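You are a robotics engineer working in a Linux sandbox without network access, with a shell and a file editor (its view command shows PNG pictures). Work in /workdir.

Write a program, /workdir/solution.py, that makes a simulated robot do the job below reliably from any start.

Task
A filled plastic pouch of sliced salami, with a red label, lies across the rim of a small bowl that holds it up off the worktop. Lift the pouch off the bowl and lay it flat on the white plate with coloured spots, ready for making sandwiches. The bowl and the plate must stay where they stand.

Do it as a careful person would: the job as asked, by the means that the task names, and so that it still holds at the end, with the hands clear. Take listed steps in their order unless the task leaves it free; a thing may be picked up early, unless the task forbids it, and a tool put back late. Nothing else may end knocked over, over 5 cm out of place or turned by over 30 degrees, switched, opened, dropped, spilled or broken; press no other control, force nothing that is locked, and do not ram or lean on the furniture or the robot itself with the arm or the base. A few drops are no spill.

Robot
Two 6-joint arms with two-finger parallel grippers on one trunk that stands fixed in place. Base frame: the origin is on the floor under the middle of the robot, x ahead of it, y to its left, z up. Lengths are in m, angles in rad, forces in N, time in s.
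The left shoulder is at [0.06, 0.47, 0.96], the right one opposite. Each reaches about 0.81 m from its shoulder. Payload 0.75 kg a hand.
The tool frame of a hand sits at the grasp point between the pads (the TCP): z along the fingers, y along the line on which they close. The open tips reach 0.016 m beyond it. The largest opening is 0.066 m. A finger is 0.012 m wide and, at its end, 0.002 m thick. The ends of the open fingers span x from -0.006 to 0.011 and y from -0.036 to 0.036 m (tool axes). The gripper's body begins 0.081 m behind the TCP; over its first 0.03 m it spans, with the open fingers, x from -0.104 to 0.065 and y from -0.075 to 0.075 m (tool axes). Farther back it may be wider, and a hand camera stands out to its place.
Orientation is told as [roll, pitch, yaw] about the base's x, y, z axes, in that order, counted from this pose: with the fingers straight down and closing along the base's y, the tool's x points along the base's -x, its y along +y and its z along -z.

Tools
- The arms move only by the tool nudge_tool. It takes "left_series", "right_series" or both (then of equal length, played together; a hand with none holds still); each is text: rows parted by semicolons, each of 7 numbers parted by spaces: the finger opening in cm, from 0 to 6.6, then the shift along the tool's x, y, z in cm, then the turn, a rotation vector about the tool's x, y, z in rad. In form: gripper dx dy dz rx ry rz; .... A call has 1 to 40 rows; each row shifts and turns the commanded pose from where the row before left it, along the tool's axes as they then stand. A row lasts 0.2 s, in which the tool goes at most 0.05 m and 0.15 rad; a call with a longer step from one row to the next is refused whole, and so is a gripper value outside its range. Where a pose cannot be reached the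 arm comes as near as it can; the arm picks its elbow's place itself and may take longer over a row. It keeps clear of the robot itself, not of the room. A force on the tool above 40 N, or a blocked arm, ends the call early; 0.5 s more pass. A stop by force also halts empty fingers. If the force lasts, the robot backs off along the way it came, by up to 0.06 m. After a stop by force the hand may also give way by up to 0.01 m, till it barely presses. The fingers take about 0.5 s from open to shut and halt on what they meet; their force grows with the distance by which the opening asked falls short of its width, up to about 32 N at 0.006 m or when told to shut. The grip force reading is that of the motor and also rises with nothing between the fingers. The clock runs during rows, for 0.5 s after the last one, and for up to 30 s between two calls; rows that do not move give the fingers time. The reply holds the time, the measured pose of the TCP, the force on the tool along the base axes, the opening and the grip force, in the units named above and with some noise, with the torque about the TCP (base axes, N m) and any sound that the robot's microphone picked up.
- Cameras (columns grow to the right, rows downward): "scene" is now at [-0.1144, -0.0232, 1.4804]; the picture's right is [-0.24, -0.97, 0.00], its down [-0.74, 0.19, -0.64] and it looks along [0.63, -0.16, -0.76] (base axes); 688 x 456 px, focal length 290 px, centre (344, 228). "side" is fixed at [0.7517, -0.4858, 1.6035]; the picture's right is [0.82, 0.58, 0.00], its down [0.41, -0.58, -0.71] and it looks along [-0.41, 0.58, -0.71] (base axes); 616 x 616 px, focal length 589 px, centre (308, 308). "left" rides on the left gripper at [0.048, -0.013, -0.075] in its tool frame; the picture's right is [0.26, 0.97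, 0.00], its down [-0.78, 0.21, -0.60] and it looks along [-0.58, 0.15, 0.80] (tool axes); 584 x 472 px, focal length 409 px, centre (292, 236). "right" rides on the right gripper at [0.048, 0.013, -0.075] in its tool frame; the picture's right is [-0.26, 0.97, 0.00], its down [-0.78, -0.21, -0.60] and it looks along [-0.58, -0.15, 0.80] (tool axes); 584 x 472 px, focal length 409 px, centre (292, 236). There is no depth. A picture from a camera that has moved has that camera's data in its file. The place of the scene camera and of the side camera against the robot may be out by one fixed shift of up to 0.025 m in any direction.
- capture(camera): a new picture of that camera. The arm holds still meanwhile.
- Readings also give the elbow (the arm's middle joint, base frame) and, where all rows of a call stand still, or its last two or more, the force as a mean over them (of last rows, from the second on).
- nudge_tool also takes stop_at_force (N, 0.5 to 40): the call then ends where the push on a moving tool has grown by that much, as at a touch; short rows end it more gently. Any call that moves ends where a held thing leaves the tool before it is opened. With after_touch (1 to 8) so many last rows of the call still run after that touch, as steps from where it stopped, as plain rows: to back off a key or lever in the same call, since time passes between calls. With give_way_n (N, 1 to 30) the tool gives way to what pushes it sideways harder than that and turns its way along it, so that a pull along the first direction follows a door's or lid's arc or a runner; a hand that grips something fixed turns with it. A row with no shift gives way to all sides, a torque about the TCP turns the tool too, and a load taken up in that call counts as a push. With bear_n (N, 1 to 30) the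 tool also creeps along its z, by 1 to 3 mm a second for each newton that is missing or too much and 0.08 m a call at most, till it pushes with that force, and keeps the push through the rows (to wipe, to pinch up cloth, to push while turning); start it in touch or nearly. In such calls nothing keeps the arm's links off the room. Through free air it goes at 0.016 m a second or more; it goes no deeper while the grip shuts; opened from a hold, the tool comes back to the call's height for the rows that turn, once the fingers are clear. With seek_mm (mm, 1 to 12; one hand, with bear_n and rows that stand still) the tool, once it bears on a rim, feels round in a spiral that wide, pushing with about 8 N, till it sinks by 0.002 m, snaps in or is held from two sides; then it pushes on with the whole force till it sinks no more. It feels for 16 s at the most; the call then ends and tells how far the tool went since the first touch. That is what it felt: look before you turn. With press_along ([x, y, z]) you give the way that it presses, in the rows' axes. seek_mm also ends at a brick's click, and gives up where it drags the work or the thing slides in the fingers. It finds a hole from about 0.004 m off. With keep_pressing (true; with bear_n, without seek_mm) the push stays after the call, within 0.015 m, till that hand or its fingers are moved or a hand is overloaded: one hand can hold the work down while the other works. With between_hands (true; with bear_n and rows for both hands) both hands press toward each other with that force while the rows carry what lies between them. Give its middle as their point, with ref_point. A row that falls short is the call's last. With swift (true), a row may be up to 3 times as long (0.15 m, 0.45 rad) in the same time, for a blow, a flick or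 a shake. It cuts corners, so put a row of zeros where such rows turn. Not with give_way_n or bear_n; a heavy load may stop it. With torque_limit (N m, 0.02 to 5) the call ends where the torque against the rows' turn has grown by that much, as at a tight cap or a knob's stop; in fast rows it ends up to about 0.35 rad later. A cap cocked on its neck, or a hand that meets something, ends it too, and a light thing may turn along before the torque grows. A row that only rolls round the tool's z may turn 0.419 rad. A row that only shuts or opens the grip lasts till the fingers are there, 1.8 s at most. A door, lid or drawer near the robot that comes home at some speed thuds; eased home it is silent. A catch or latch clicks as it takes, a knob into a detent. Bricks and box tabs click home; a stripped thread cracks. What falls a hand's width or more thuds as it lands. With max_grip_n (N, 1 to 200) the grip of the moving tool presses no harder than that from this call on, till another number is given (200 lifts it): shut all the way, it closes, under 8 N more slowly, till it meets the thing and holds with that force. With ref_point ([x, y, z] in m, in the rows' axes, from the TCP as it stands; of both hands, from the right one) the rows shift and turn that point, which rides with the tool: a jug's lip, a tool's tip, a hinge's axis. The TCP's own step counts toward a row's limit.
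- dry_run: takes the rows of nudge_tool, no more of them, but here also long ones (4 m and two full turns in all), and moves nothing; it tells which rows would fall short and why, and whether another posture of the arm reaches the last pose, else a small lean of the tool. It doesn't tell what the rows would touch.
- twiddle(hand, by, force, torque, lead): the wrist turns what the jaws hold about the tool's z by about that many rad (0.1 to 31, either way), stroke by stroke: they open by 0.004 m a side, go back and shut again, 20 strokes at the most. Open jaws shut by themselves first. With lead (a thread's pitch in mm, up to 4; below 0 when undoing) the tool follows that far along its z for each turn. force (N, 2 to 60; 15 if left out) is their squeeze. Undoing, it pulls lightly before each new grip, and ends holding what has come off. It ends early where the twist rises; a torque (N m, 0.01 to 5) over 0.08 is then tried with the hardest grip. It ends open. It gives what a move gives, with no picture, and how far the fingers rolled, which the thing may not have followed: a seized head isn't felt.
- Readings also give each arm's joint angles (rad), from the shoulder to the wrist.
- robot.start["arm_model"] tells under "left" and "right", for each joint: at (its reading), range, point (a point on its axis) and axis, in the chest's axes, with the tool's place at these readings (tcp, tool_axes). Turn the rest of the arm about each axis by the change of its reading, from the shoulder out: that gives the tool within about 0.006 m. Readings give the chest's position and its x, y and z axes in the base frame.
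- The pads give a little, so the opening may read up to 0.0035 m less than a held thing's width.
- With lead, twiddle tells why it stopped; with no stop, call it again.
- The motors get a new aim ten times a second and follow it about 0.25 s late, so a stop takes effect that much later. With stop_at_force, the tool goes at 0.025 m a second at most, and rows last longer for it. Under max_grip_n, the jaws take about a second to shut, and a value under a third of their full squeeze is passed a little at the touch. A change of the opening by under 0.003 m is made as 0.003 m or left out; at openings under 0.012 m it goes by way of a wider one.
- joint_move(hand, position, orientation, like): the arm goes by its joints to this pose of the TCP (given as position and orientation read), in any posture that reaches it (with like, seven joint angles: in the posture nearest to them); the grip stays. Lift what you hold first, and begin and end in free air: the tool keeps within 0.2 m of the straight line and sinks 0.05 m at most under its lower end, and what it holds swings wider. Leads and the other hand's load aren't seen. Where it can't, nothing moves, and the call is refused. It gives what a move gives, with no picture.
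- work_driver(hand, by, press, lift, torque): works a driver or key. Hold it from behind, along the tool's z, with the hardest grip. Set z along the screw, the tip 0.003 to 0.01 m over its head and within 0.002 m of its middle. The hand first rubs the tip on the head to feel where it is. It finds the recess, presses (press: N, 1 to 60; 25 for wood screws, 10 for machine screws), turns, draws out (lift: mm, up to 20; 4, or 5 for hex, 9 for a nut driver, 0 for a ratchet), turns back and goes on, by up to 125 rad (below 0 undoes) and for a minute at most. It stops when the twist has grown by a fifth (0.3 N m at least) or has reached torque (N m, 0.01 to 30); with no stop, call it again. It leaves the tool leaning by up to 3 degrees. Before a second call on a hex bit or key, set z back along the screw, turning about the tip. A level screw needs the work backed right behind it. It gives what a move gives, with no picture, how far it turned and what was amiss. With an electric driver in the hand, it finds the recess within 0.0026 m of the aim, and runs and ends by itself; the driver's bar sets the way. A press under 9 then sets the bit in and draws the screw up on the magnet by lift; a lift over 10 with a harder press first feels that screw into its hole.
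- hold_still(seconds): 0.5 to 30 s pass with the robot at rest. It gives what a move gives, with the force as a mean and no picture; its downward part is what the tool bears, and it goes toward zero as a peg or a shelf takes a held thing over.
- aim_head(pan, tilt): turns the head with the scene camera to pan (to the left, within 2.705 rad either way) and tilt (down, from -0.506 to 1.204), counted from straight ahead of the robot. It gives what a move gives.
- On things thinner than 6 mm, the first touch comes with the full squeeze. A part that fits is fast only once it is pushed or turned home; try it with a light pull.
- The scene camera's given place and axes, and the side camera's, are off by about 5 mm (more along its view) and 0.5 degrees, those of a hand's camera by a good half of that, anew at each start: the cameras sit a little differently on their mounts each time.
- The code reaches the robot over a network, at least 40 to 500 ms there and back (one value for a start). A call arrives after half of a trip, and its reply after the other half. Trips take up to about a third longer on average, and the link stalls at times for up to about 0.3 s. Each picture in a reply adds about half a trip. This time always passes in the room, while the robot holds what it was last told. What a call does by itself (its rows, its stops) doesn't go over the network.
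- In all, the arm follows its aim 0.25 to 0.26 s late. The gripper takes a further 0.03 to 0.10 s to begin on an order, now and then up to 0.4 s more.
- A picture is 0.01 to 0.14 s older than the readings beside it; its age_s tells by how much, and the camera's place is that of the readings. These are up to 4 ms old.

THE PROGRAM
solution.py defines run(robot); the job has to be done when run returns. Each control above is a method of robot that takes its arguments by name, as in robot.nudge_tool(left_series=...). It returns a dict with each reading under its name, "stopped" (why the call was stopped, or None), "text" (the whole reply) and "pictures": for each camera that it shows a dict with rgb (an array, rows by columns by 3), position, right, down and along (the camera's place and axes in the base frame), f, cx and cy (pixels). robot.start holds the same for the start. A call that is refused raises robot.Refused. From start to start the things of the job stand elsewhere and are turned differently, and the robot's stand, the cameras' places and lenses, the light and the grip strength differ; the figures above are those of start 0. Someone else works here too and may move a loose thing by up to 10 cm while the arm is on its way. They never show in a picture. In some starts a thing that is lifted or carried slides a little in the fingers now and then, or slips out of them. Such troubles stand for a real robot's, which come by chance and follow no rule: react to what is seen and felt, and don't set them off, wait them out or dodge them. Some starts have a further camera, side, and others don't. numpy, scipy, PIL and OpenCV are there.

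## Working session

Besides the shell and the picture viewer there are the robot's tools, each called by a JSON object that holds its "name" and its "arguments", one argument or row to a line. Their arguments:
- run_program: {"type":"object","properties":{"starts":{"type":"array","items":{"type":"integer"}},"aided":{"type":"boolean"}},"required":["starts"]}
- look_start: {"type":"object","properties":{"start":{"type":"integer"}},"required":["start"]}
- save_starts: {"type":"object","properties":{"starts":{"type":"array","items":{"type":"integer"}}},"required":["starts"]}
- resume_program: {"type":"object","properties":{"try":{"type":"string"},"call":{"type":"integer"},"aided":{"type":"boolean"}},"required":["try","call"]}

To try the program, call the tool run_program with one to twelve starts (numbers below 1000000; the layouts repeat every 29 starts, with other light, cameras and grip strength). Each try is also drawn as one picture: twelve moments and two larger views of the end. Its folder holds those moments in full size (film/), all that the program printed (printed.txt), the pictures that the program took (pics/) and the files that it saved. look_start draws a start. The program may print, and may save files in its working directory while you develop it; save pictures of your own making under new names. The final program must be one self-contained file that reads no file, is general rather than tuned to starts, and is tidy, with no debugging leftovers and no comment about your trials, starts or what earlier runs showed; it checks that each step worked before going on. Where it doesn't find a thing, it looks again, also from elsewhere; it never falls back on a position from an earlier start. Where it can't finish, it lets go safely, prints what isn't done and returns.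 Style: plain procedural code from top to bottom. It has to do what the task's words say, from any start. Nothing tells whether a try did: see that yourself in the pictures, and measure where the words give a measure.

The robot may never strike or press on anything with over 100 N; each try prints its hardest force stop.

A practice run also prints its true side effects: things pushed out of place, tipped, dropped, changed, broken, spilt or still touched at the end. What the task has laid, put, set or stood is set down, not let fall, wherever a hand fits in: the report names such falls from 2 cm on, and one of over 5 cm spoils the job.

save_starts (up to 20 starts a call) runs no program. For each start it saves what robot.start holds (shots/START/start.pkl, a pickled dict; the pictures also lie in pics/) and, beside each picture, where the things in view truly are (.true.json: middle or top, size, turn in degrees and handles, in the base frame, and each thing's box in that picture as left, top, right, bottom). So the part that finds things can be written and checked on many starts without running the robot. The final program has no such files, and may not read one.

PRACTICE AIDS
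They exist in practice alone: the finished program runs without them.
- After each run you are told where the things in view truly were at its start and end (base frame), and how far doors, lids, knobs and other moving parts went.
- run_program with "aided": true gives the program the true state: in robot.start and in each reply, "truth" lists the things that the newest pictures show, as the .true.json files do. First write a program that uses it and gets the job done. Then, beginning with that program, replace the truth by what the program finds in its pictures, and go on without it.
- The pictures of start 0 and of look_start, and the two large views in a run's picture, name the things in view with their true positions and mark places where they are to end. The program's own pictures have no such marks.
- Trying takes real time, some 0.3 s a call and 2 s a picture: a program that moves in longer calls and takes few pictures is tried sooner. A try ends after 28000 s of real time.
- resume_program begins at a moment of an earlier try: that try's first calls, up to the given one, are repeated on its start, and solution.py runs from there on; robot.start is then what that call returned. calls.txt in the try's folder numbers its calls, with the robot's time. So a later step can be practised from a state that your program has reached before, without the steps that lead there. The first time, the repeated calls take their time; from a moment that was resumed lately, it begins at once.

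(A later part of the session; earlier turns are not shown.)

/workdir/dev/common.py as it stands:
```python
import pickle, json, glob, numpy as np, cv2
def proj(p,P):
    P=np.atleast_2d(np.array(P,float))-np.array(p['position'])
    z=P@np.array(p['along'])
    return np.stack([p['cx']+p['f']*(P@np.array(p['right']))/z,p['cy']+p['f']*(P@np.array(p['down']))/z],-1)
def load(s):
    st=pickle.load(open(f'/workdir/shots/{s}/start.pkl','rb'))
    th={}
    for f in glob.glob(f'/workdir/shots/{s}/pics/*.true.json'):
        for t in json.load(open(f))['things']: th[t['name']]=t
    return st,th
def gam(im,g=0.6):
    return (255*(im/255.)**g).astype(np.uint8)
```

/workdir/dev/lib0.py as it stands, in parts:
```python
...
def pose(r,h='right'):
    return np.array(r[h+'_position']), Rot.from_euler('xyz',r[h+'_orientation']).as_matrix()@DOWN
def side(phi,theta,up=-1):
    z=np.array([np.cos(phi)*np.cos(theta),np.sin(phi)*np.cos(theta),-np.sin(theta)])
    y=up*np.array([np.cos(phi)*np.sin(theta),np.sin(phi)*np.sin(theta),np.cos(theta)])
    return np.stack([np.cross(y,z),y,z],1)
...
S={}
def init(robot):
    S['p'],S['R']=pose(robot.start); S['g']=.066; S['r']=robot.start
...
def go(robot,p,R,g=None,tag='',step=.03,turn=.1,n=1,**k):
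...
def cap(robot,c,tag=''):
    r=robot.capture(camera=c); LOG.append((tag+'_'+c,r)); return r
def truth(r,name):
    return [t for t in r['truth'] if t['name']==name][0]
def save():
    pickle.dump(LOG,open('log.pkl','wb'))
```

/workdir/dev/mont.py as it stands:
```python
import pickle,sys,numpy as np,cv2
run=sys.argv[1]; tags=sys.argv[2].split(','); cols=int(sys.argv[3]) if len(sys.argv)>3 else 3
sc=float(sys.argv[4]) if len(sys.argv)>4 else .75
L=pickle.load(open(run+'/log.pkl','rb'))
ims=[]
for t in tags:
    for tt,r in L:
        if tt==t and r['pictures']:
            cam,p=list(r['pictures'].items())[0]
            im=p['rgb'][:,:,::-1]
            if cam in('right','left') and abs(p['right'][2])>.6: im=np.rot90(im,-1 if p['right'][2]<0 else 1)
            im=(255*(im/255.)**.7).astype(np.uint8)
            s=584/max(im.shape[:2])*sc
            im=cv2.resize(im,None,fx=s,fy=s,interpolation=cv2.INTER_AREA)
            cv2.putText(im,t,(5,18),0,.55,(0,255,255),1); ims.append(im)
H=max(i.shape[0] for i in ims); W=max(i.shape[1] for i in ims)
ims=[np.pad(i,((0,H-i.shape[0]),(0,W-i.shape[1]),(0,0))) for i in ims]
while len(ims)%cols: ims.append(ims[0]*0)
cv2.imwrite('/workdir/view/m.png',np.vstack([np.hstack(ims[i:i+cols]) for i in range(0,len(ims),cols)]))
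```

{"name": "run_program", "arguments": {
  "starts": [0],
  "aided": true
}}

```text
start 0: the program ran to its end; ended at 26 s after 21 calls; force stops 0; side effects: none; picture: runs/003_start0/film.png
truly, at the start (base frame, m): sliced meat pack middle [0.5, 0.13, 0.967], turned 0.0 degrees; spotted plate middle [0.495, -0.118, 0.899], turned -89.0 degrees; cereal bowl middle [0.5, 0.13, 0.924], turned -90.0 degrees; sandwich pack cover middle [0.706, 0.735, 0.939], turned -96.0 degrees; mug middle [0.67, 0.865, 0.937], turned -140.0 degrees; sandwich pack cover middle [0.701, 0.624, 0.939], turned -82.0 degrees; ham sandwich middle [0.71, 0.735, 0.916]; cheese sandwich middle [0.705, 0.624, 0.915]; sandwich pack middle [0.71, 0.735, 0.894], turned -96.0 degrees; sandwich pack middle [0.705, 0.625, 0.894], turned -82.0 degrees
truly, at the end (base frame, m): sliced meat pack middle [0.5, 0.13, 0.967], turned 0.0 degrees; spotted plate middle [0.495, -0.118, 0.899], turned -89.0 degrees; cereal bowl middle [0.5, 0.13, 0.924], turned -90.0 degrees; sandwich pack cover middle [0.706, 0.735, 0.939], turned -96.0 degrees; mug middle [0.67, 0.865, 0.937], turned -140.0 degrees; sandwich pack cover middle [0.701, 0.624, 0.939], turned -82.0 degrees; ham sandwich middle [0.71, 0.735, 0.916]; cheese sandwich middle [0.705, 0.624, 0.915]; sandwich pack middle [0.71, 0.735, 0.894], turned -96.0 degrees; sandwich pack middle [0.705, 0.625, 0.894], turned -82.0 degrees
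look0 t 5.3 p [ 0.2632 -0.0013  1.0874] err [-2.9731  3.7    -9.6   ] rot [-0.9  0.1 -0.4] F [0.3, 16.5, 3.1] w 0.0659 0.0 None []
look1 t 8.1 p [0.3679 0.0527 1.069 ] err [-2.1962 -2.3     2.    ] rot [-0.1 -0.1  0.2] F [-7.6, -15.7, -3.3] w 0.0659 0.0 None []
look2 t 10.0 p [0.3718 0.0553 1.0443] err [1.7038 0.3    7.3   ] rot [ 0.8  0.2 -0.4] F [2.8, 1.7, 5.1] w 0.0659 0.0 None []
look3 t 11.9 p [0.3547 0.0457 1.0338] err [1.9243 0.7    6.8   ] rot [0.5 0.3 0.1] F [2.3, 2.4, 5.6] w 0.0659 0.1 None []
look4 t 13.7 p [0.3536 0.0465 0.984 ] err [0.8243 1.5    7.    ] rot [0.5 0.1 0.1] F [2.7, 2.9, 5.5] w 0.0659 0.1 None []
zero t 16.2 p [0.3534 0.0463 0.9828] err [0.6243 1.3    5.8   ] rot [ 0.4 -0.1  0.1] F [1.5, 1.6, 4.6] w 0.0659 0.1 None []
zero t 17.2 p [0.3534 0.0462 0.9825] err [0.6243 1.2    5.5   ] rot [0.3 0.  0.1] F [1.1, 0.5, 5.1] w 0.0659 0.1 None []
zero t 18.2 p [0.3532 0.0461 0.9823] err [0.4243 1.1    5.3   ] rot [0.3 0.  0.1] F [0.9, 0.7, 4.0] w 0.0659 0.1 None []
up t 19.6 p [0.3529 0.0456 1.048 ] err [  0.1243   0.6    -19.    ] rot [-2.   0.3 -0.2] F [-0.2, -0.8, -8.2] w 0.0659 0.0 None []
top t 23.7 p [0.407  0.0997 1.0385] err [-3.  -0.3  1.5] rot [ 0.2  0.2 -0.1] F [-13.9, -23.7, -7.8] w 0.0659 0.1 None []
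top2 t 25.4 p [0.4186 0.1003 1.0716] err [-11.4   0.3 -25.4] rot [ 0.1 -0.  -0.1] F [-7.5, -12.0, -3.4] w 0.0659 0.1 None []
   !! ['right hand out of reach, approached as far as the arm can: row 2 (row 2: the arm is stretched; short by 0.006 m and 0.0 rad)']
```

```bash
cd /workdir; python3 dev/mont.py runs/003_start0 look0_right,look1_right,look2_right,look3_right,look4_right,look4_side,top_right,top2_right 4 .66
```

```text
(no output)
```

View /workdir/view/m.png

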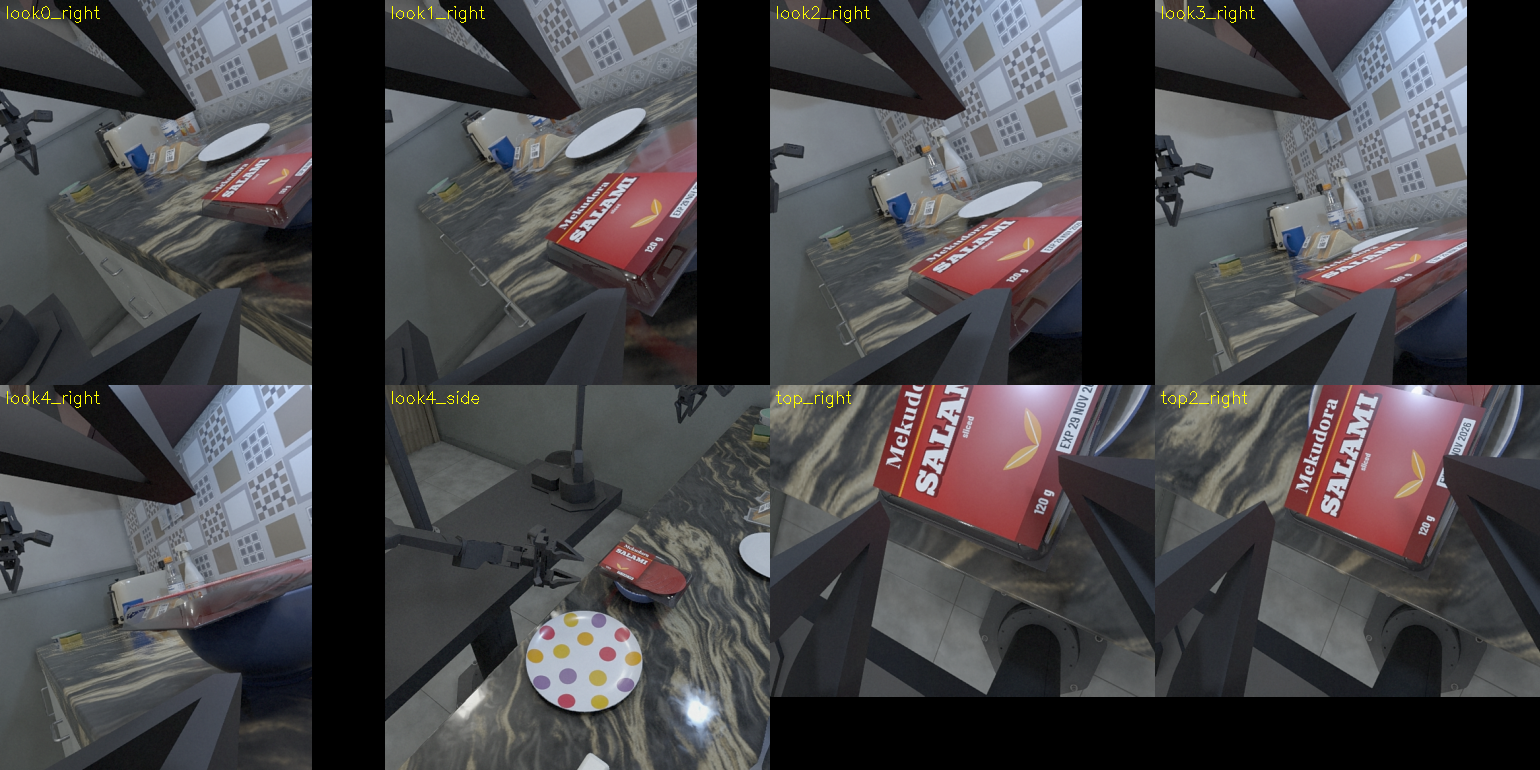

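```bash
cd /workdir; cat > dev/truecam.py <<'E'
from common import *
from scipy.optimize import least_squares
from scipy.spatial.transform import Rotation as Rot
def boxpts(t):
    c=np.array(t['centre']); s=np.array(t['size'])/2; R=Rot.from_euler('z',t['yaw'],degrees=True).as_matrix()
    return np.array([c+R@(s*[a,b,d]) for a in(-1,1) for b in(-1,1) for d in(-1,1)])
def truecam(s,cam):
    st,_=load(s); p=st['pictures'][cam]; H,W=p['rgb'].shape[:2]
    th=[t for t in json.load(open(f'/workdir/shots/{s}/pics/000_{cam}.true.json'))['things'] if 'box' in t and t['name'] in('sliced meat pack','spotted plate')]
    def mk(x):
        R=Rot.from_rotvec(x[3:]).as_matrix()
        q=dict(p); q['position']=p['position']+x[:3]
        for k in('right','down','along'): q[k]=R@p[k]
        return q
    def f(x):
        q=mk(x); r=[]
        for t in th:
            if t['name']=='spotted plate':
                a=np.linspace(0,6.283,90); P=np.c_[t['centre'][0]+.124*np.cos(a),t['centre'][1]+.124*np.sin(a),0*a+.908]
            else: P=boxpts(t)
            uv=proj(q,P); b=np.r_[uv.min(0),uv.max(0)]; tb=np.array(t['box'])
            ok=(tb>0)&(tb<[W-1,H-1,W-1,H-1]); r+=list((b-tb)*ok)
        return np.r_[r,x[:3]/.02,x[3:]/.01]
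    r=least_squares(f,np.zeros(6)); return mk(r.x),r
def rectify(p,c,z,half=(.125,.08),res=.0005):
    xs=np.arange(-half[0],half[0],res)+res/2; ys=-(np.arange(-half[1],half[1],res)+res/2)
    X,Y=np.meshgrid(xs,ys); uv=proj(p,np.c_[X.ravel()+c[0],Y.ravel()+c[1],0*X.ravel()+z]).astype(np.float32)-.5
    return cv2.remap(p['rgb'],uv[:,0].reshape(X.shape),uv[:,1].reshape(X.shape),cv2.INTER_CUBIC)
E
cd dev; python3 - <<'E'
from truecam import *
np.set_printoptions(precision=3,suppress=True,linewidth=150)
ims=[]
for s in range(20):
    st,th=load(s)
    q,r=truecam(s,'side'); q2,r2=truecam(s,'scene')
    print(s,(r.x[:3]*1000).round(),np.degrees(r.x[3:]).round(1),np.abs(r.fun[:8]).max().round(1),'|',(r2.x[:3]*1000).round(),np.degrees(r2.x[3:]).round(1),np.abs(r2.fun[:8]).max().round(1))
    if s in(2,5,10,13,15,16):
        im=gam(rectify(q,th['sliced meat pack']['centre'],.976)[:,:,::-1],.7).copy()
        cv2.rectangle(im,(35,35),(465,285),(0,255,0),1); ims.append(im)
cv2.imwrite('../view/m.png',np.vstack([np.hstack(ims[:3]),np.hstack(ims[3:])]))
E
```

```text
0 [ -9.  -7. -16.] [ 0.4  0.4 -0.3] 2.0 | [-43.  -2.  36.] [-0.1  0.1  0. ] 1.8
1 [ -4. -12.  -9.] [0.1 0.5 0.4] 0.7 | [-15. -21.   8.] [-0.  -0.2 -0. ] 2.1
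2 [ -8. -19.  10.] [ 0.9 -1.1 -0.6] 3.7 | [ -4. -14.   6.] [ 0.6 -0.2  0. ] 2.8
3 [ -8. -16.  -8.] [ 0.5 -1.  -0.3] 2.0 | [-27.  -8.  -0.] [ 0.4 -0.3  0.3] 2.1
4 [-21.  -4.   3.] [ 0.4 -1.  -0.7] 2.7 | [-27.  -7.  -2.] [ 0.5 -0.3  0.5] 2.2
5 [ 1. -2. 13.] [ 0.7 -0.8 -0.2] 3.4 | [ 2. -2. -2.] [-0.  -0.6  0.1] 1.3
6 [-20. -12. -10.] [ 0.8 -0.5 -0.4] 2.9 | [-14.  -8.   4.] [-0.   0.1 -0.2] 0.8
7 [-12.  13.  -4.] [ 0.4 -1.1 -0.1] 2.7 | [-8.  8. -0.] [ 0.5 -0.2  0.1] 1.7
8 [-22.  -5.  -1.] [ 0.8 -1.  -0.1] 3.1 | [-18.  -8. -11.] [ 0.  -0.2  0.6] 1.9
9 [-13.   9.  10.] [ 0.7 -0.8 -0.3] 3.0 | [-24.   7.  -2.] [-0.1 -0.4  0.3] 1.3
10 [18. -8.  1.] [0.1 0.9 0.1] 1.5 | [ 1. -8. -1.] [ 0.2 -0.1  0.2] 1.4
11 [ 11. -18. -13.] [ 1.3  0.6 -0.5] 2.1 | [-4.  0.  2.] [ 0.6 -0.3  0.1] 2.5
12 [-17.   4.   5.] [ 0.7 -0.6 -0.5] 2.4 | [-19.   2.  -1.] [ 0.5 -0.2 -0. ] 1.7
13 [ 16.  -8. -17.] [ 1.   0.7 -0.3] 1.6 | [-5.  1. -0.] [ 0.1 -0.6  0.4] 1.6
14 [ -9. -20.   7.] [ 0.8 -0.5 -0.4] 3.3 | [-25. -16.   5.] [ 0.3 -0.1  0.2] 2.4
15 [ 28. -17. -15.] [0.9 0.9 0. ] 2.0 | [ 3. -5.  6.] [ 0.4 -0.1  0.1] 1.8
16 [  1.  -3. -21.] [ 1.4  0.7 -0. ] 2.1 | [-25.   8.  11.] [ 0.1 -0.2  0.3] 1.1
17 [-14. -12. -14.] [ 0.7 -0.4  0.2] 2.7 | [-20.   1. -12.] [ 0.2  0.  -0.1] 0.9
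18 [ -2. -10.  -6.] [0.4 0.7 0.3] 1.2 | [-22. -10.   2.] [-0.3 -0.4  0. ] 1.3
19 [ 17. -12. -14.] [0.7 0.9 0. ] 1.6 | [  9. -17.  -4.] [ 0.3 -0.1 -0.1] 1.9
```

View /workdir/view/m.png

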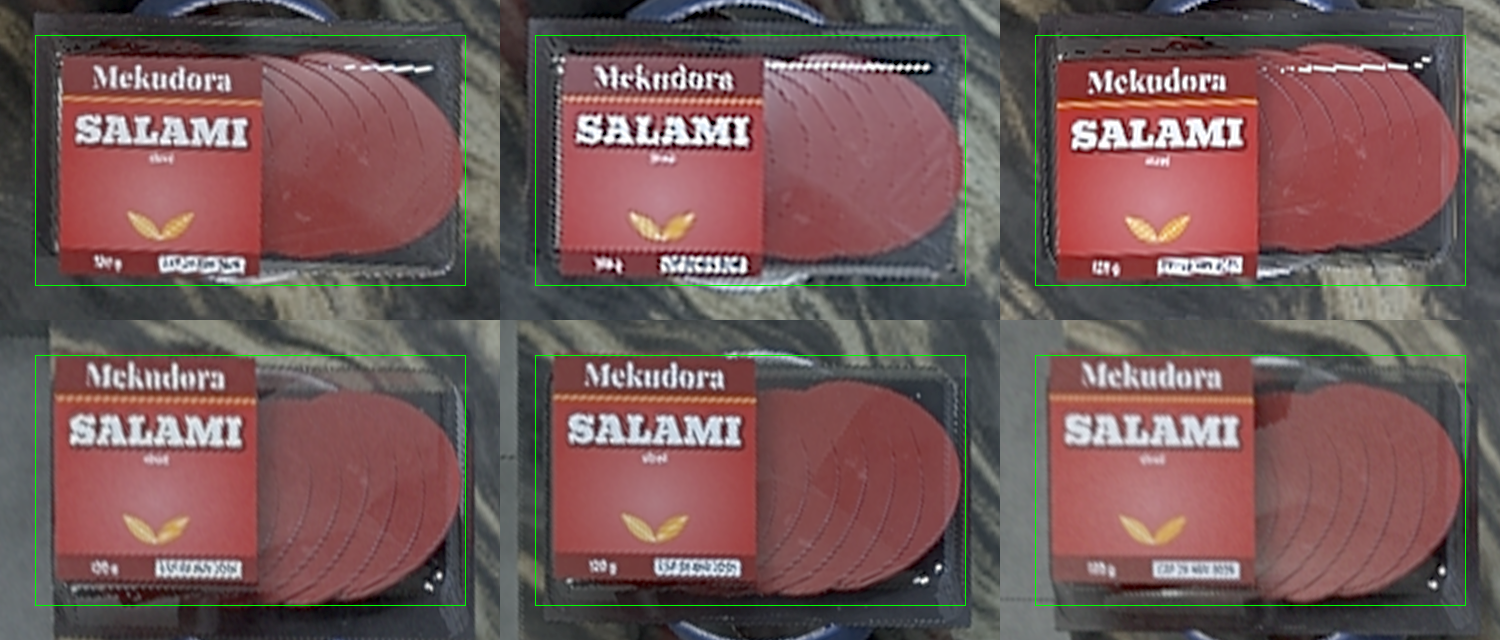

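```bash
cd /workdir; cat >> dev/lib0.py <<'E'
def reach(robot,p,R,g=None,tag='',tol=.003,tries=4,**k):
    p=np.array(p); q,Q=pose(S['r'])
    off=S.get('off',np.zeros(3))
    r=go(robot,p+off,R,g,tag,**k)
    for i in range(tries):
        e=p-pose(r)[0]
        if np.linalg.norm(e)<tol: break
        off=np.clip(off+e,-.03,.03)
        r=go(robot,p+off,R,g,tag+'+')
    S['off']=off
    print('   ->',tag,'miss',((pose(r)[0]-p)*1000).round(1))
    return r
def tell(r):
    for t in r.get('truth',[]):
        if t['name'] in('sliced meat pack','cereal bowl','spotted plate'): print('      ',t['name'],t['centre'],t['yaw'],t['tilt'],t['foot_top_z'])
E
cat dev/lib0.py > solution.py; cat >> solution.py <<'E'
def run(robot):
    init(robot)
    c=np.array(truth(robot.start,'sliced meat pack')['centre'])
    phi=np.radians(30); u=np.array([np.cos(phi),np.sin(phi),0]); Z=np.array([0,0,1.])
    r=go(robot,c-.25*u+[0,0,.12],side(phi,.5),tag='look0')
    r=reach(robot,c-.17*u+[0,0,.08],side(phi,.4),tag='look1'); cap(robot,'right','look1')
    R=side(phi,.08)
    r=reach(robot,c-.17*u+.002*Z,R,tag='pre'); cap(robot,'right','pre')
    r=reach(robot,c-.13*u+.002*Z,R,tag='in1',step=.01); cap(robot,'right','in1')
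    r=reach(robot,c-.102*u+.002*Z,R,tag='in2',step=.01); cap(robot,'right','in2'); tell(cap(robot,'side','in2'))
    r=reach(robot,c-.102*u+.012*Z,R,g=.045,tag='raise',step=.005); tell(cap(robot,'right','raise'))
    r=go(robot,S['p'],R,g=0,tag='shut',n=5); tell(cap(robot,'right','shut')); cap(robot,'side','shut')
    r=reach(robot,c-.102*u+.06*Z,R,tag='lift',step=.01); tell(cap(robot,'right','lift')); cap(robot,'side','lift'); cap(robot,'scene','lift')
    save()
E
```

```text
(no output)
```

{"name": "run_program", "arguments": {
  "starts": [0],
  "aided": true
}}

```text
start 0: the program ran to its end; ended at 28 s after 24 calls; force stops 0; side effects: none; picture: runs/004_start0/film.png
truly, at the start (base frame, m): sliced meat pack middle [0.5, 0.13, 0.967], turned 0.0 degrees; spotted plate middle [0.495, -0.118, 0.899], turned -89.0 degrees; cereal bowl middle [0.5, 0.13, 0.924], turned -90.0 degrees; sandwich pack cover middle [0.706, 0.735, 0.939], turned -96.0 degrees; mug middle [0.67, 0.865, 0.937], turned -140.0 degrees; sandwich pack cover middle [0.701, 0.624, 0.939], turned -82.0 degrees; ham sandwich middle [0.71, 0.735, 0.916]; cheese sandwich middle [0.705, 0.624, 0.915]; sandwich pack middle [0.71, 0.735, 0.894], turned -96.0 degrees; sandwich pack middle [0.705, 0.625, 0.894], turned -82.0 degrees
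truly, at the end (base frame, m): sliced meat pack middle [0.499, 0.138, 0.967], turned -5.0 degrees; spotted plate middle [0.495, -0.118, 0.899], turned -89.0 degrees; cereal bowl middle [0.5, 0.13, 0.924], turned -90.0 degrees; sandwich pack cover middle [0.706, 0.735, 0.939], turned -96.0 degrees; mug middle [0.67, 0.865, 0.937], turned -140.0 degrees; sandwich pack cover middle [0.701, 0.624, 0.939], turned -82.0 degrees; ham sandwich middle [0.71, 0.735, 0.916]; cheese sandwich middle [0.705, 0.624, 0.915]; sandwich pack middle [0.71, 0.735, 0.894], turned -96.0 degrees; sandwich pack middle [0.705, 0.625, 0.894], turned -82.0 degrees
p [0.3489 0.0423 1.0496] err [-3.8757 -2.7     2.6   ] rot [ 0.  -0.  -0.2] F [-5.1, -14.6, -0.8] w 0.0659 0.1 None []
look1+ t 7.8 p [0.3538 0.0466 1.0474] err [-2.8514 -1.1     3.    ] rot [ 0.2 -0.1 -0.2] F [-5.7, -14.0, -1.2] w 0.0659 0.0 None []
   -> look1 miss [1.  1.6 0.4]
pre t 9.9 p [0.3587 0.0484 0.973 ] err [2.0486 0.7    6.6   ] rot [ 0.6  0.4 -0.2] F [1.6, 2.3, 4.9] w 0.0659 0.1 None []
pre+ t 11.0 p [0.3532 0.0458 0.9672] err [2.473 1.5   4.8  ] rot [ 0.4  0.1 -0.1] F [3.1, 4.1, 3.6] w 0.0659 0.0 None []
   -> pre miss [ 0.4  0.8 -1.8]
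in1 t 13.3 p [0.384  0.0629 0.9648] err [-1.3681 -1.4     2.4   ] rot [ 0.2  0.2 -0.3] F [-5.9, -14.4, 3.6] w 0.0659 0.1 None []
in1+ t 14.3 p [0.3871 0.0659 0.9677] err [-1.6848 -0.5     1.1   ] rot [0.1 0.1 0.1] F [-6.7, -14.3, 2.0] w 0.0659 0.0 None []
   -> in1 miss [-0.3  0.9 -1.3]
in2 t 16.2 p [0.4098 0.0794 0.9683] err [-3.2335 -1.      1.7   ] rot [ 0.1 -0.   0.1] F [-7.0, -15.5, 4.1] w 0.0659 0.1 None []
   -> in2 miss [-1.9  0.4 -0.7]
       sliced meat pack [0.5, 0.13, 0.967] 0.0 0 [0.958, 0.976]
       spotted plate [0.495, -0.118, 0.899] -89.0 0 [0.89, 0.909]
       cereal bowl [0.5, 0.13, 0.924] -90.0 0 [0.89, 0.958]
raise t 18.8 p [0.4108 0.0805 0.9656] err [ -2.2335   0.1    -11.    ] rot [-1.1  0.5  0.1] F [-3.7, -6.8, -1.6] w 0.045 0.0 None []
raise+ t 19.9 p [0.4108 0.0805 0.9661] err [ -3.0989   1.6    -23.9   ] rot [-1.8  0.7  0.2] F [-1.3, 2.6, -9.0] w 0.045 0.0 None []
raise+ t 20.9 p [0.4128 0.0789 0.9784] err [ -1.9643   1.5    -24.5   ] rot [-1.8  0.8  0.2] F [-1.2, 0.7, -8.3] w 0.045 0.0 None []
   -> raise miss [ 1.1 -0.1 -0.6]
       sliced meat pack [0.5, 0.13, 0.967] 0.0 0 [0.958, 0.976]
       spotted plate [0.495, -0.118, 0.899] -89.0 0 [0.89, 0.909]
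       cereal bowl [0.5, 0.13, 0.924] -90.0 0 [0.89, 0.958]
shut t 23.2 p [0.4133 0.0789 0.9811] err [ -1.4643   1.5    -21.8   ] rot [-1.8  0.9  0.3] F [3.3, 8.7, -8.0] w 0.0 21.9 None []
       sliced meat pack [0.499, 0.138, 0.967] -5.0 0 [0.958, 0.976]
       spotted plate [0.495, -0.118, 0.899] -89.0 0 [0.89, 0.909]
       cereal bowl [0.5, 0.13, 0.924] -90.0 0 [0.89, 0.958]
lift t 26.0 p [0.414  0.0795 1.0261] err [ -0.7643   2.1    -24.8   ] rot [-2.2  1.   0.3] F [-0.7, -0.7, -8.6] w 0.0 22.0 None []
   -> lift miss [ 2.3  0.5 -0.9]
       sliced meat pack [0.499, 0.138, 0.967] -5.0 0 [0.958, 0.976]
       spotted plate [0.495, -0.118, 0.899] -89.0 0 [0.89, 0.909]
       cereal bowl [0.5, 0.13, 0.924] -90.0 0 [0.89, 0.958]
```

```bash
cd /workdir; python3 dev/mont.py runs/004_start0 look1_right,pre_right,in2_right,raise_right,shut_right,in2_side,shut_side,lift_scene 4 .66
```

```text
(no output)
```

View /workdir/view/m.png

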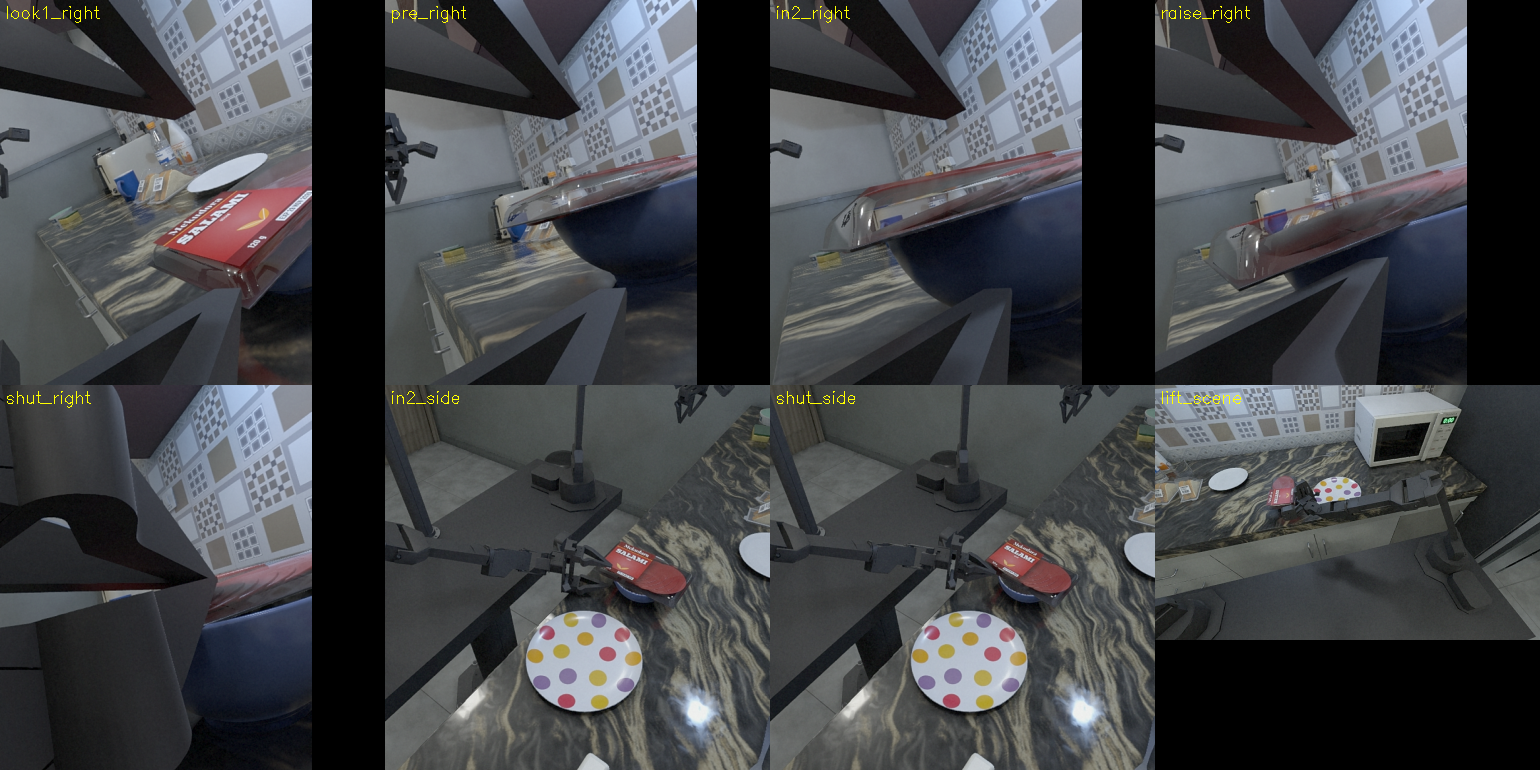

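```bash
cd /workdir; python3 - <<'E'
import pickle,cv2,numpy as np
L=dict(pickle.load(open('runs/003_start0/log.pkl','rb')))
a=L['top2_right']['pictures']['right']['rgb'][:300,170:540,::-1]
b=L['look1_right']['pictures']['right']['rgb'][:300,230:520,::-1]
def grid(im,x0,y0,k=2):
    im=cv2.resize(im,None,fx=k,fy=k,interpolation=cv2.INTER_CUBIC)
    for x in range(-x0%50,im.shape[1]//k,50): cv2.line(im,(x*k,0),(x*k,8),(0,255,0)); cv2.putText(im,str(x+x0),(x*k,20),0,.4,(0,255,0))
    for y in range(-y0%50,im.shape[0]//k,50): cv2.line(im,(0,y*k),(8,y*k),(0,255,0)); cv2.putText(im,str(y+y0),(10,y*k),0,.4,(0,255,0))
    return im
cv2.imwrite('view/m.png',np.hstack([grid(a,170,0),grid(b,230,0)]))
E
```

```text
(no output)
```

View /workdir/view/m.png

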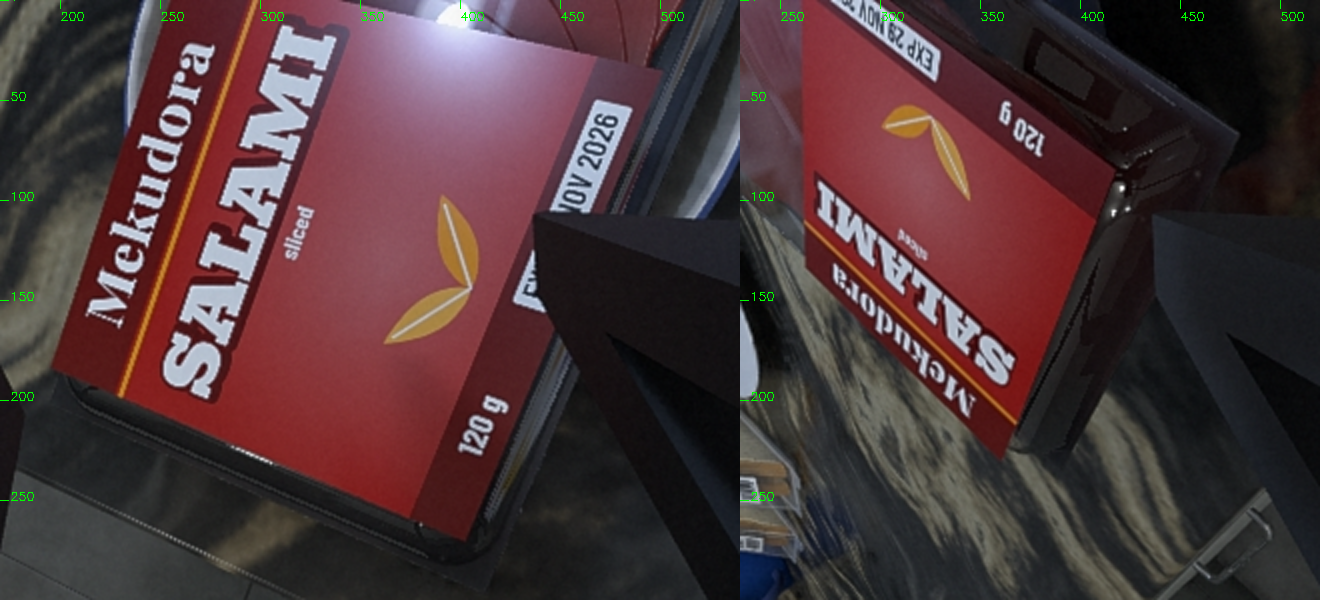

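```bash
cd /workdir/dev; python3 - <<'E'
from truecam import *
np.set_printoptions(precision=4,suppress=True,linewidth=150)
L=dict(pickle.load(open('../runs/003_start0/log.pkl','rb')))
P=[L['top2_right']['pictures']['right'],L['look1_right']['pictures']['right']]
obs=[dict(A=(196,184.5),B=(403.5,271),C=(500,34.5),s0=(230.5,198),d0=(375,258.5),d1=(469.5,29),lb=(405.5,144),l0=(362.5,171.5),l1=(391.5,98),F0=(411.5,296)),
dict(A=(361.5,229),B=(418,86),D=(263,133),s0=(369,212),s1=(262.5,110),d0=(408.5,109),lb=(325,58.5),l0=(345,100),l1=(301,64),F0=(480,66),F1=(395,227.5))]
c=np.array([.5,.13,.967])
def pts(g):
    x0,x1,h,ys,yd,lx,ly,ldx,l2,zt,zf=g
    return dict(A=(x0,h,zt),B=(x0,-h,zt),C=(x1,-h,zt),D=(x1,h,zt),s0=(x0,ys,zt),s1=(x1,ys,zt),d0=(x0,yd,zt),d1=(x1,yd,zt),lb=(lx,ly,zt),l0=(lx-ldx,l2,zt),l1=(lx+ldx,l2,zt),F0=(-.1075,-.0625,zf),F1=(-.1075,.0625,zf))
def mk(p,x):
    R=Rot.from_rotvec(x[3:]).as_matrix(); q=dict(p); q['position']=p['position']+x[:3]
    for k in('right','down','along'): q[k]=R@p[k]
    return q
g0=np.array([-.096,.005,.055,.034,-.042,-.045,-.037,.016,-.024,.009,-.009])
def f(x):
    g=pts(x[12:]); r=[]
    for i in(0,1):
        q=mk(P[i],x[6*i:6*i+6])
        for k,uv in obs[i].items(): r+=list(proj(q,c+g[k])[0]-uv)
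    return np.r_[r,(x[-1]+.0088)*1e4]
r=least_squares(f,np.r_[np.zeros(12),g0]); print(r.fun.round(1)); print(r.x[12:]*1000)
for i,t in enumerate(('top2_right','look1_right')):
    x=r.x[6*i:6*i+6]; R=Rot.from_rotvec(x[3:]).as_matrix(); tcp=np.array(L[t]['right_position'])
    print(t,'cam shift',x[:3]*1000,'rot',np.degrees(x[3:]),'tcp shift',(P[i]['position']+x[:3]+R@(tcp-P[i]['position'])-tcp)*1000)
ims=[rectify(mk(P[i],r.x[6*i:6*i+6]),c+[-.045,0,0],.967+r.x[-2],(.07,.07),.0002)[:,:,::-1] for i in(0,1)]
cv2.imwrite('../view/m.png',gam(np.hstack(ims),.8))
E
```

```text
[ 0.4  0.1 -0.7 -0.6  0.8  0.2 -0.6  0.5  0.5  0.5 -0.2  0.1  0.1 -0.4 -0.1 -0.4 -0.3  0.4  0.  -0.3  0.3  0.5 -0.5 -0.3 -0.2  0.2  0.  -1.1 -0.3
  0.3 -0.2  0.6  0.5  0.   0.3  0.3 -0.1 -0.7  0.1  0.1  0.   0.2 -0. ]
[-96.5469   5.4598  56.6222  34.6877 -44.2477 -45.9278 -37.5606  16.7968 -24.2959  12.6135  -8.8   ]Traceback (most recent call last):
  File "<stdin>", line 24, in <module>
KeyError: 'right_position'
```

View /workdir/view/m.png

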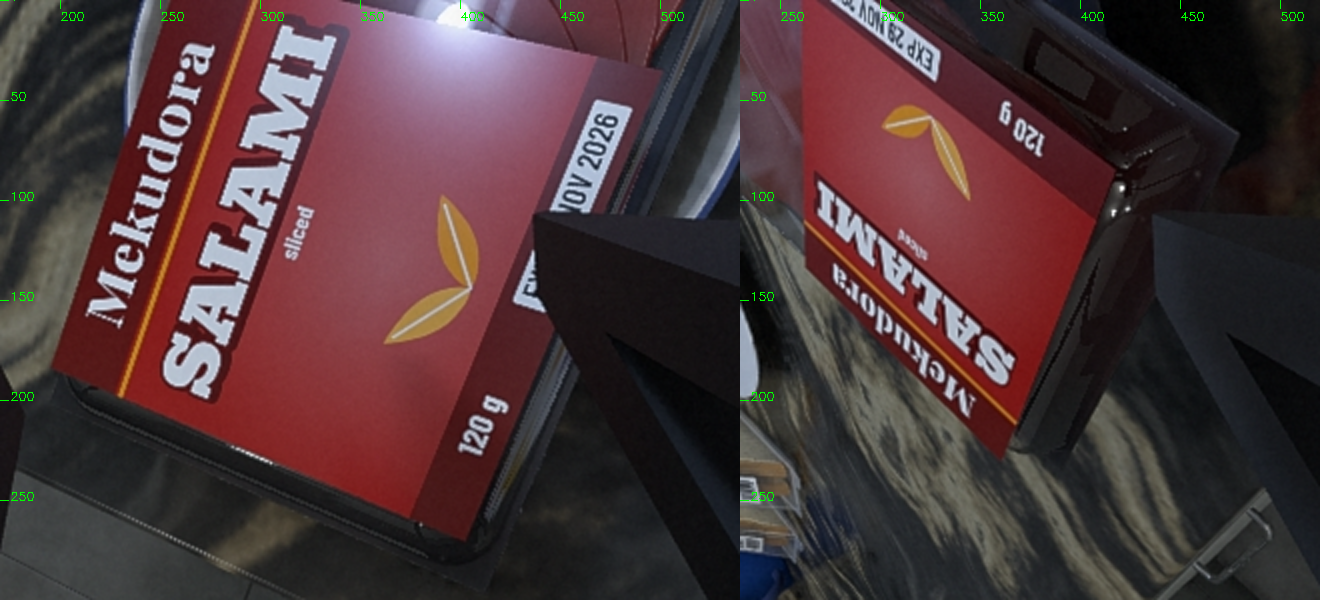

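```bash
cd /workdir/dev; cat > bundle.py <<'E'
from truecam import *
np.set_printoptions(precision=2,suppress=True,linewidth=150)
L=dict(pickle.load(open('../runs/003_start0/log.pkl','rb')))
P=[L['top2_right']['pictures']['right'],L['look1_right']['pictures']['right']]
obs=[dict(A=(196,184.5),B=(403.5,271),C=(500,34.5),s0=(230.5,198),d0=(375,258.5),d1=(469.5,29),lb=(405.5,144),l0=(362.5,171.5),l1=(391.5,98),F0=(411.5,296)),
dict(A=(361.5,229),B=(418,86),D=(263,133),s0=(369,212),s1=(262.5,110),d0=(408.5,109),lb=(325,58.5),l0=(345,100),l1=(301,64),F0=(480,66),F1=(395,227.5))]
c=np.array([.5,.13,.967])
def pts(g):
    x0,x1,h,ys,yd,lx,ly,ldx,l2,zt,zf=g
    return dict(A=(x0,h,zt),B=(x0,-h,zt),C=(x1,-h,zt),D=(x1,h,zt),s0=(x0,ys,zt),s1=(x1,ys,zt),d0=(x0,yd,zt),d1=(x1,yd,zt),lb=(lx,ly,zt),l0=(lx-ldx,l2,zt),l1=(lx+ldx,l2,zt),F0=(-.1075,-.0625,zf),F1=(-.1075,.0625,zf))
def mk(p,x):
    R=Rot.from_rotvec(x[3:]).as_matrix(); q=dict(p); q['position']=p['position']+x[:3]
    for k in('right','down','along'): q[k]=R@p[k]
    return q
g0=np.array([-.096,.005,.055,.034,-.042,-.045,-.037,.016,-.024,.009,-.009])
def f(x):
    g=pts(x[12:]); r=[]
    for i in(0,1):
        q=mk(P[i],x[6*i:6*i+6])
        for k,uv in obs[i].items(): r+=list((proj(q,c+g[k])[0]-uv)*(.3 if k[0]=='F' else 1))
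    return np.r_[r,(x[-1]+.0088)*1e4,(x[-2]-.0092)*1e4]
r=least_squares(f,np.r_[np.zeros(12),g0]); print(r.fun.round(1)); print(r.x[12:]*1000)
for i,t in enumerate(('top2','look1')):
    x=r.x[6*i:6*i+6]; R=Rot.from_rotvec(x[3:]).as_matrix(); tcp=np.array(L[t]['right_position'])
    print(t,'cam shift',x[:3]*1000,'rot',np.degrees(x[3:]),'tcp shift',(P[i]['position']+x[:3]+R@(tcp-P[i]['position'])-tcp)*1000)
ims=[rectify(mk(P[i],r.x[6*i:6*i+6]),c+[-.045,0,0],.967+r.x[-2],(.07,.07),.0002)[:,:,::-1] for i in(0,1)]
cv2.imwrite('../view/m.png',gam(np.hstack(ims),.8))
E
python3 bundle.py
```

```text
[ 0.3 -0.1 -0.7 -0.7  0.7  0.4 -0.5  0.4  0.8  0.5 -0.3 -0.2 -0.  -0.1  0.  -0.3 -0.4  0.2  0.3  0.2  0.5  0.4 -0.3 -0.3 -0.1  0.   0.2 -1.  -0.2
  0.3 -0.   0.6  0.4 -0.   0.2  0.2 -0.2 -0.7 -0.5  0.3 -0.8  1.3 -0.1  0.1]
[-96.16   3.93  55.38  34.11 -43.21 -46.34 -36.65  16.45 -23.65   9.21  -8.81]
top2 cam shift [-3.27 -8.43 -3.77] rot [1.79 0.21 0.76] tcp shift [-4.   -5.85 -2.74]
look1 cam shift [ 7.75 -9.83 -2.37] rot [ 0.46  2.85 -0.44] tcp shift [ 6.75 -9.84 -3.48]
```

View /workdir/view/m.png

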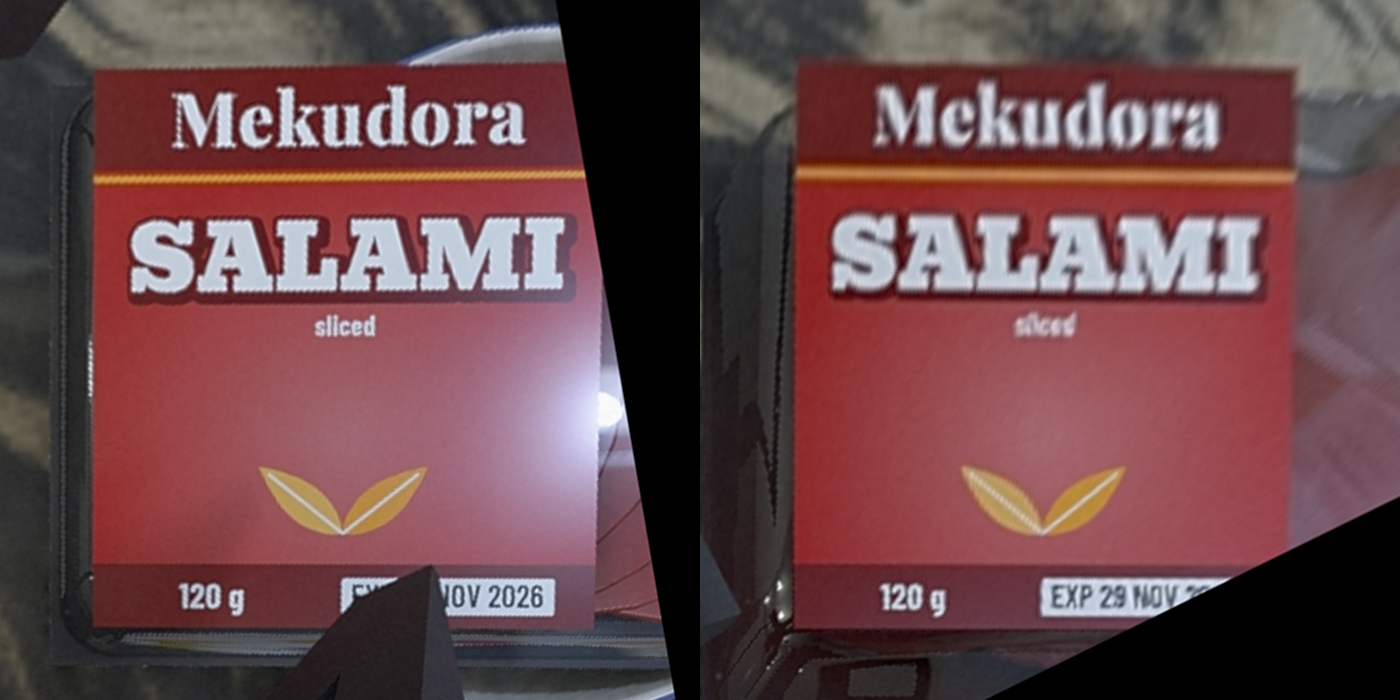

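```bash
cd /workdir/dev; python3 - <<'E'
from truecam import *
L=dict(pickle.load(open('../runs/003_start0/log.pkl','rb')))
def red(rgb):
    f=rgb.astype(np.float32); return (f[...,0]-f[...,1])/(f[...,0]+f[...,1]+30)
rows=[]
for s in(0,5,7,10):
    st,th=load(s); p=st['pictures']['scene']; q,_=truecam(s,'scene')
    im=rectify(q,th['sliced meat pack']['centre'],.976,(.14,.09),.0008)
    rows.append(np.vstack([im[:,:,::-1],cv2.cvtColor(np.clip(red(im)*400+50,0,255).astype(np.uint8),cv2.COLOR_GRAY2BGR)]))
a=np.hstack(rows)
rows=[]
for t in('look0','look1','look2','top2'):
    im=rectify(L[t+'_right']['pictures']['right'],(.5,.135),.976,(.14,.09),.0008)
    rows.append(np.vstack([im[:,:,::-1],cv2.cvtColor(np.clip(red(im)*400+50,0,255).astype(np.uint8),cv2.COLOR_GRAY2BGR)]))
cv2.imwrite('../view/m.png',np.vstack([a,np.hstack(rows)]))
E
```

```text
(no output)
```

View /workdir/view/m.png

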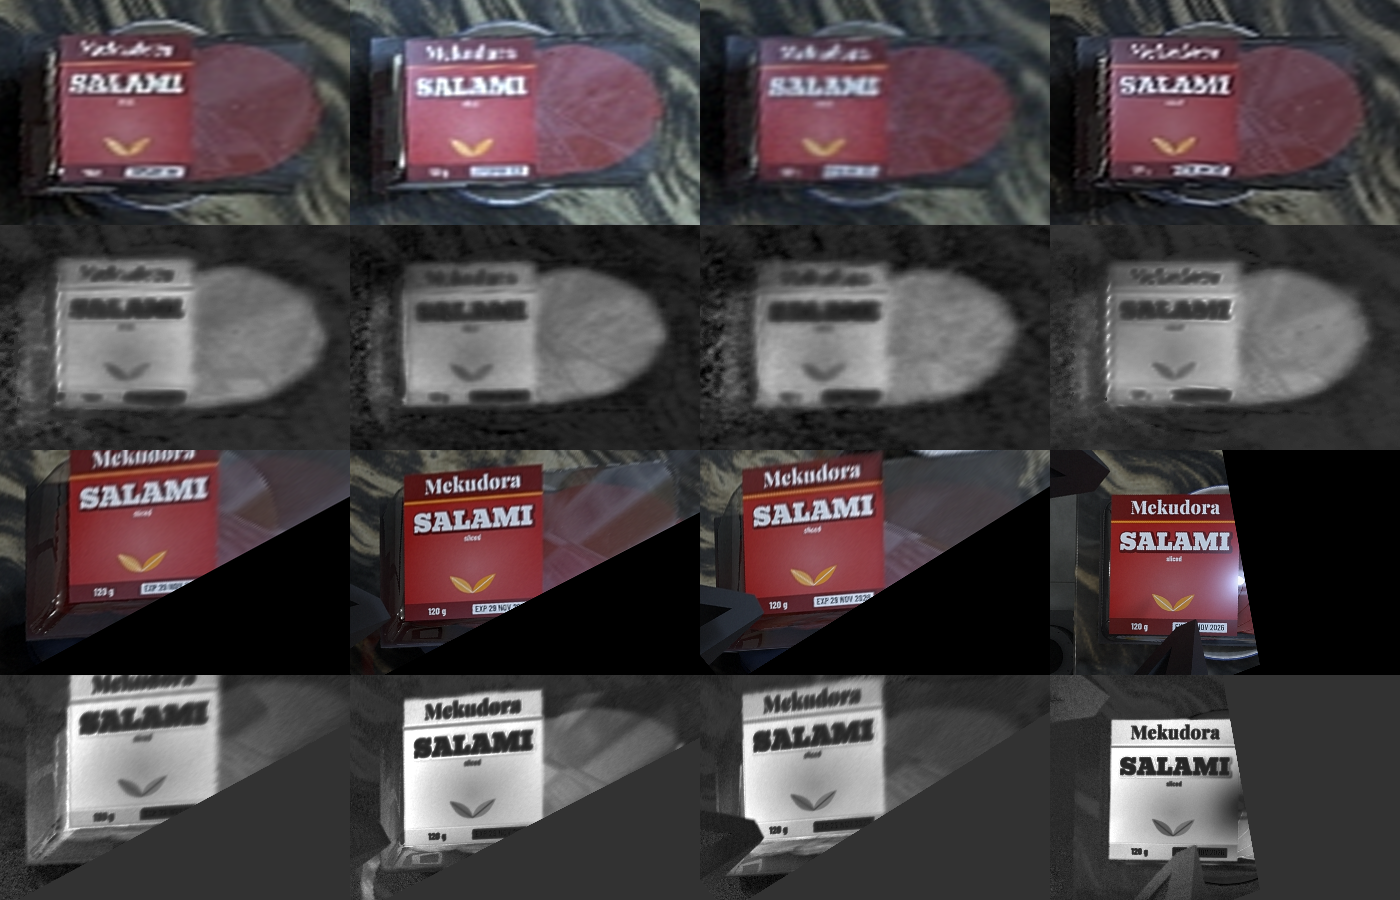

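```bash
cd /workdir; cat dev/lib0.py | sed 's/^    print(tag,.t.*$//' > solution.py; cat >> solution.py <<'E'
def run(robot):
    init(robot)
    c=np.array(truth(robot.start,'sliced meat pack')['centre']); pl=np.array(truth(robot.start,'spotted plate')['centre'])
    phi=np.radians(22); u=np.array([np.cos(phi),np.sin(phi),0]); Z=np.array([0,0,1.]); v=np.cross(Z,u)
    G=c+[-.092,-.035,0]
    r=go(robot,[.25,-.12,1.08],side(phi,.5),tag='park'); cap(robot,'scene','park')
    r=reach(robot,G-.03*u-.02*v+.12*Z,side(phi,.55),tag='a',tol=.01); cap(robot,'right','a'); cap(robot,'scene','a')
    r=reach(robot,G-.02*u-.01*v+.08*Z,side(phi,.42),tag='b',tol=.005); cap(robot,'right','b')
    r=reach(robot,G-.06*u-.01*v+.06*Z,side(phi,.2),tag='c',tol=.005); cap(robot,'right','c')
    r=reach(robot,G-.07*u+.04*Z,side(phi,.1),tag='d',tol=.005); cap(robot,'right','d')
    r=reach(robot,G-.06*u+.00*Z,side(phi,.06),tag='e',tol=.005); cap(robot,'right','e'); cap(robot,'scene','e')
    r=reach(robot,G-.06*u+.08*Z,side(phi,.06),tag='f',tol=.01); cap(robot,'right','f')
    r=reach(robot,pl+[-.12,0,.14],side(-.4,.3),tag='g',tol=.01); cap(robot,'right','g'); tell(cap(robot,'scene','g'))
    save()
E
```

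```text
(no output)
```

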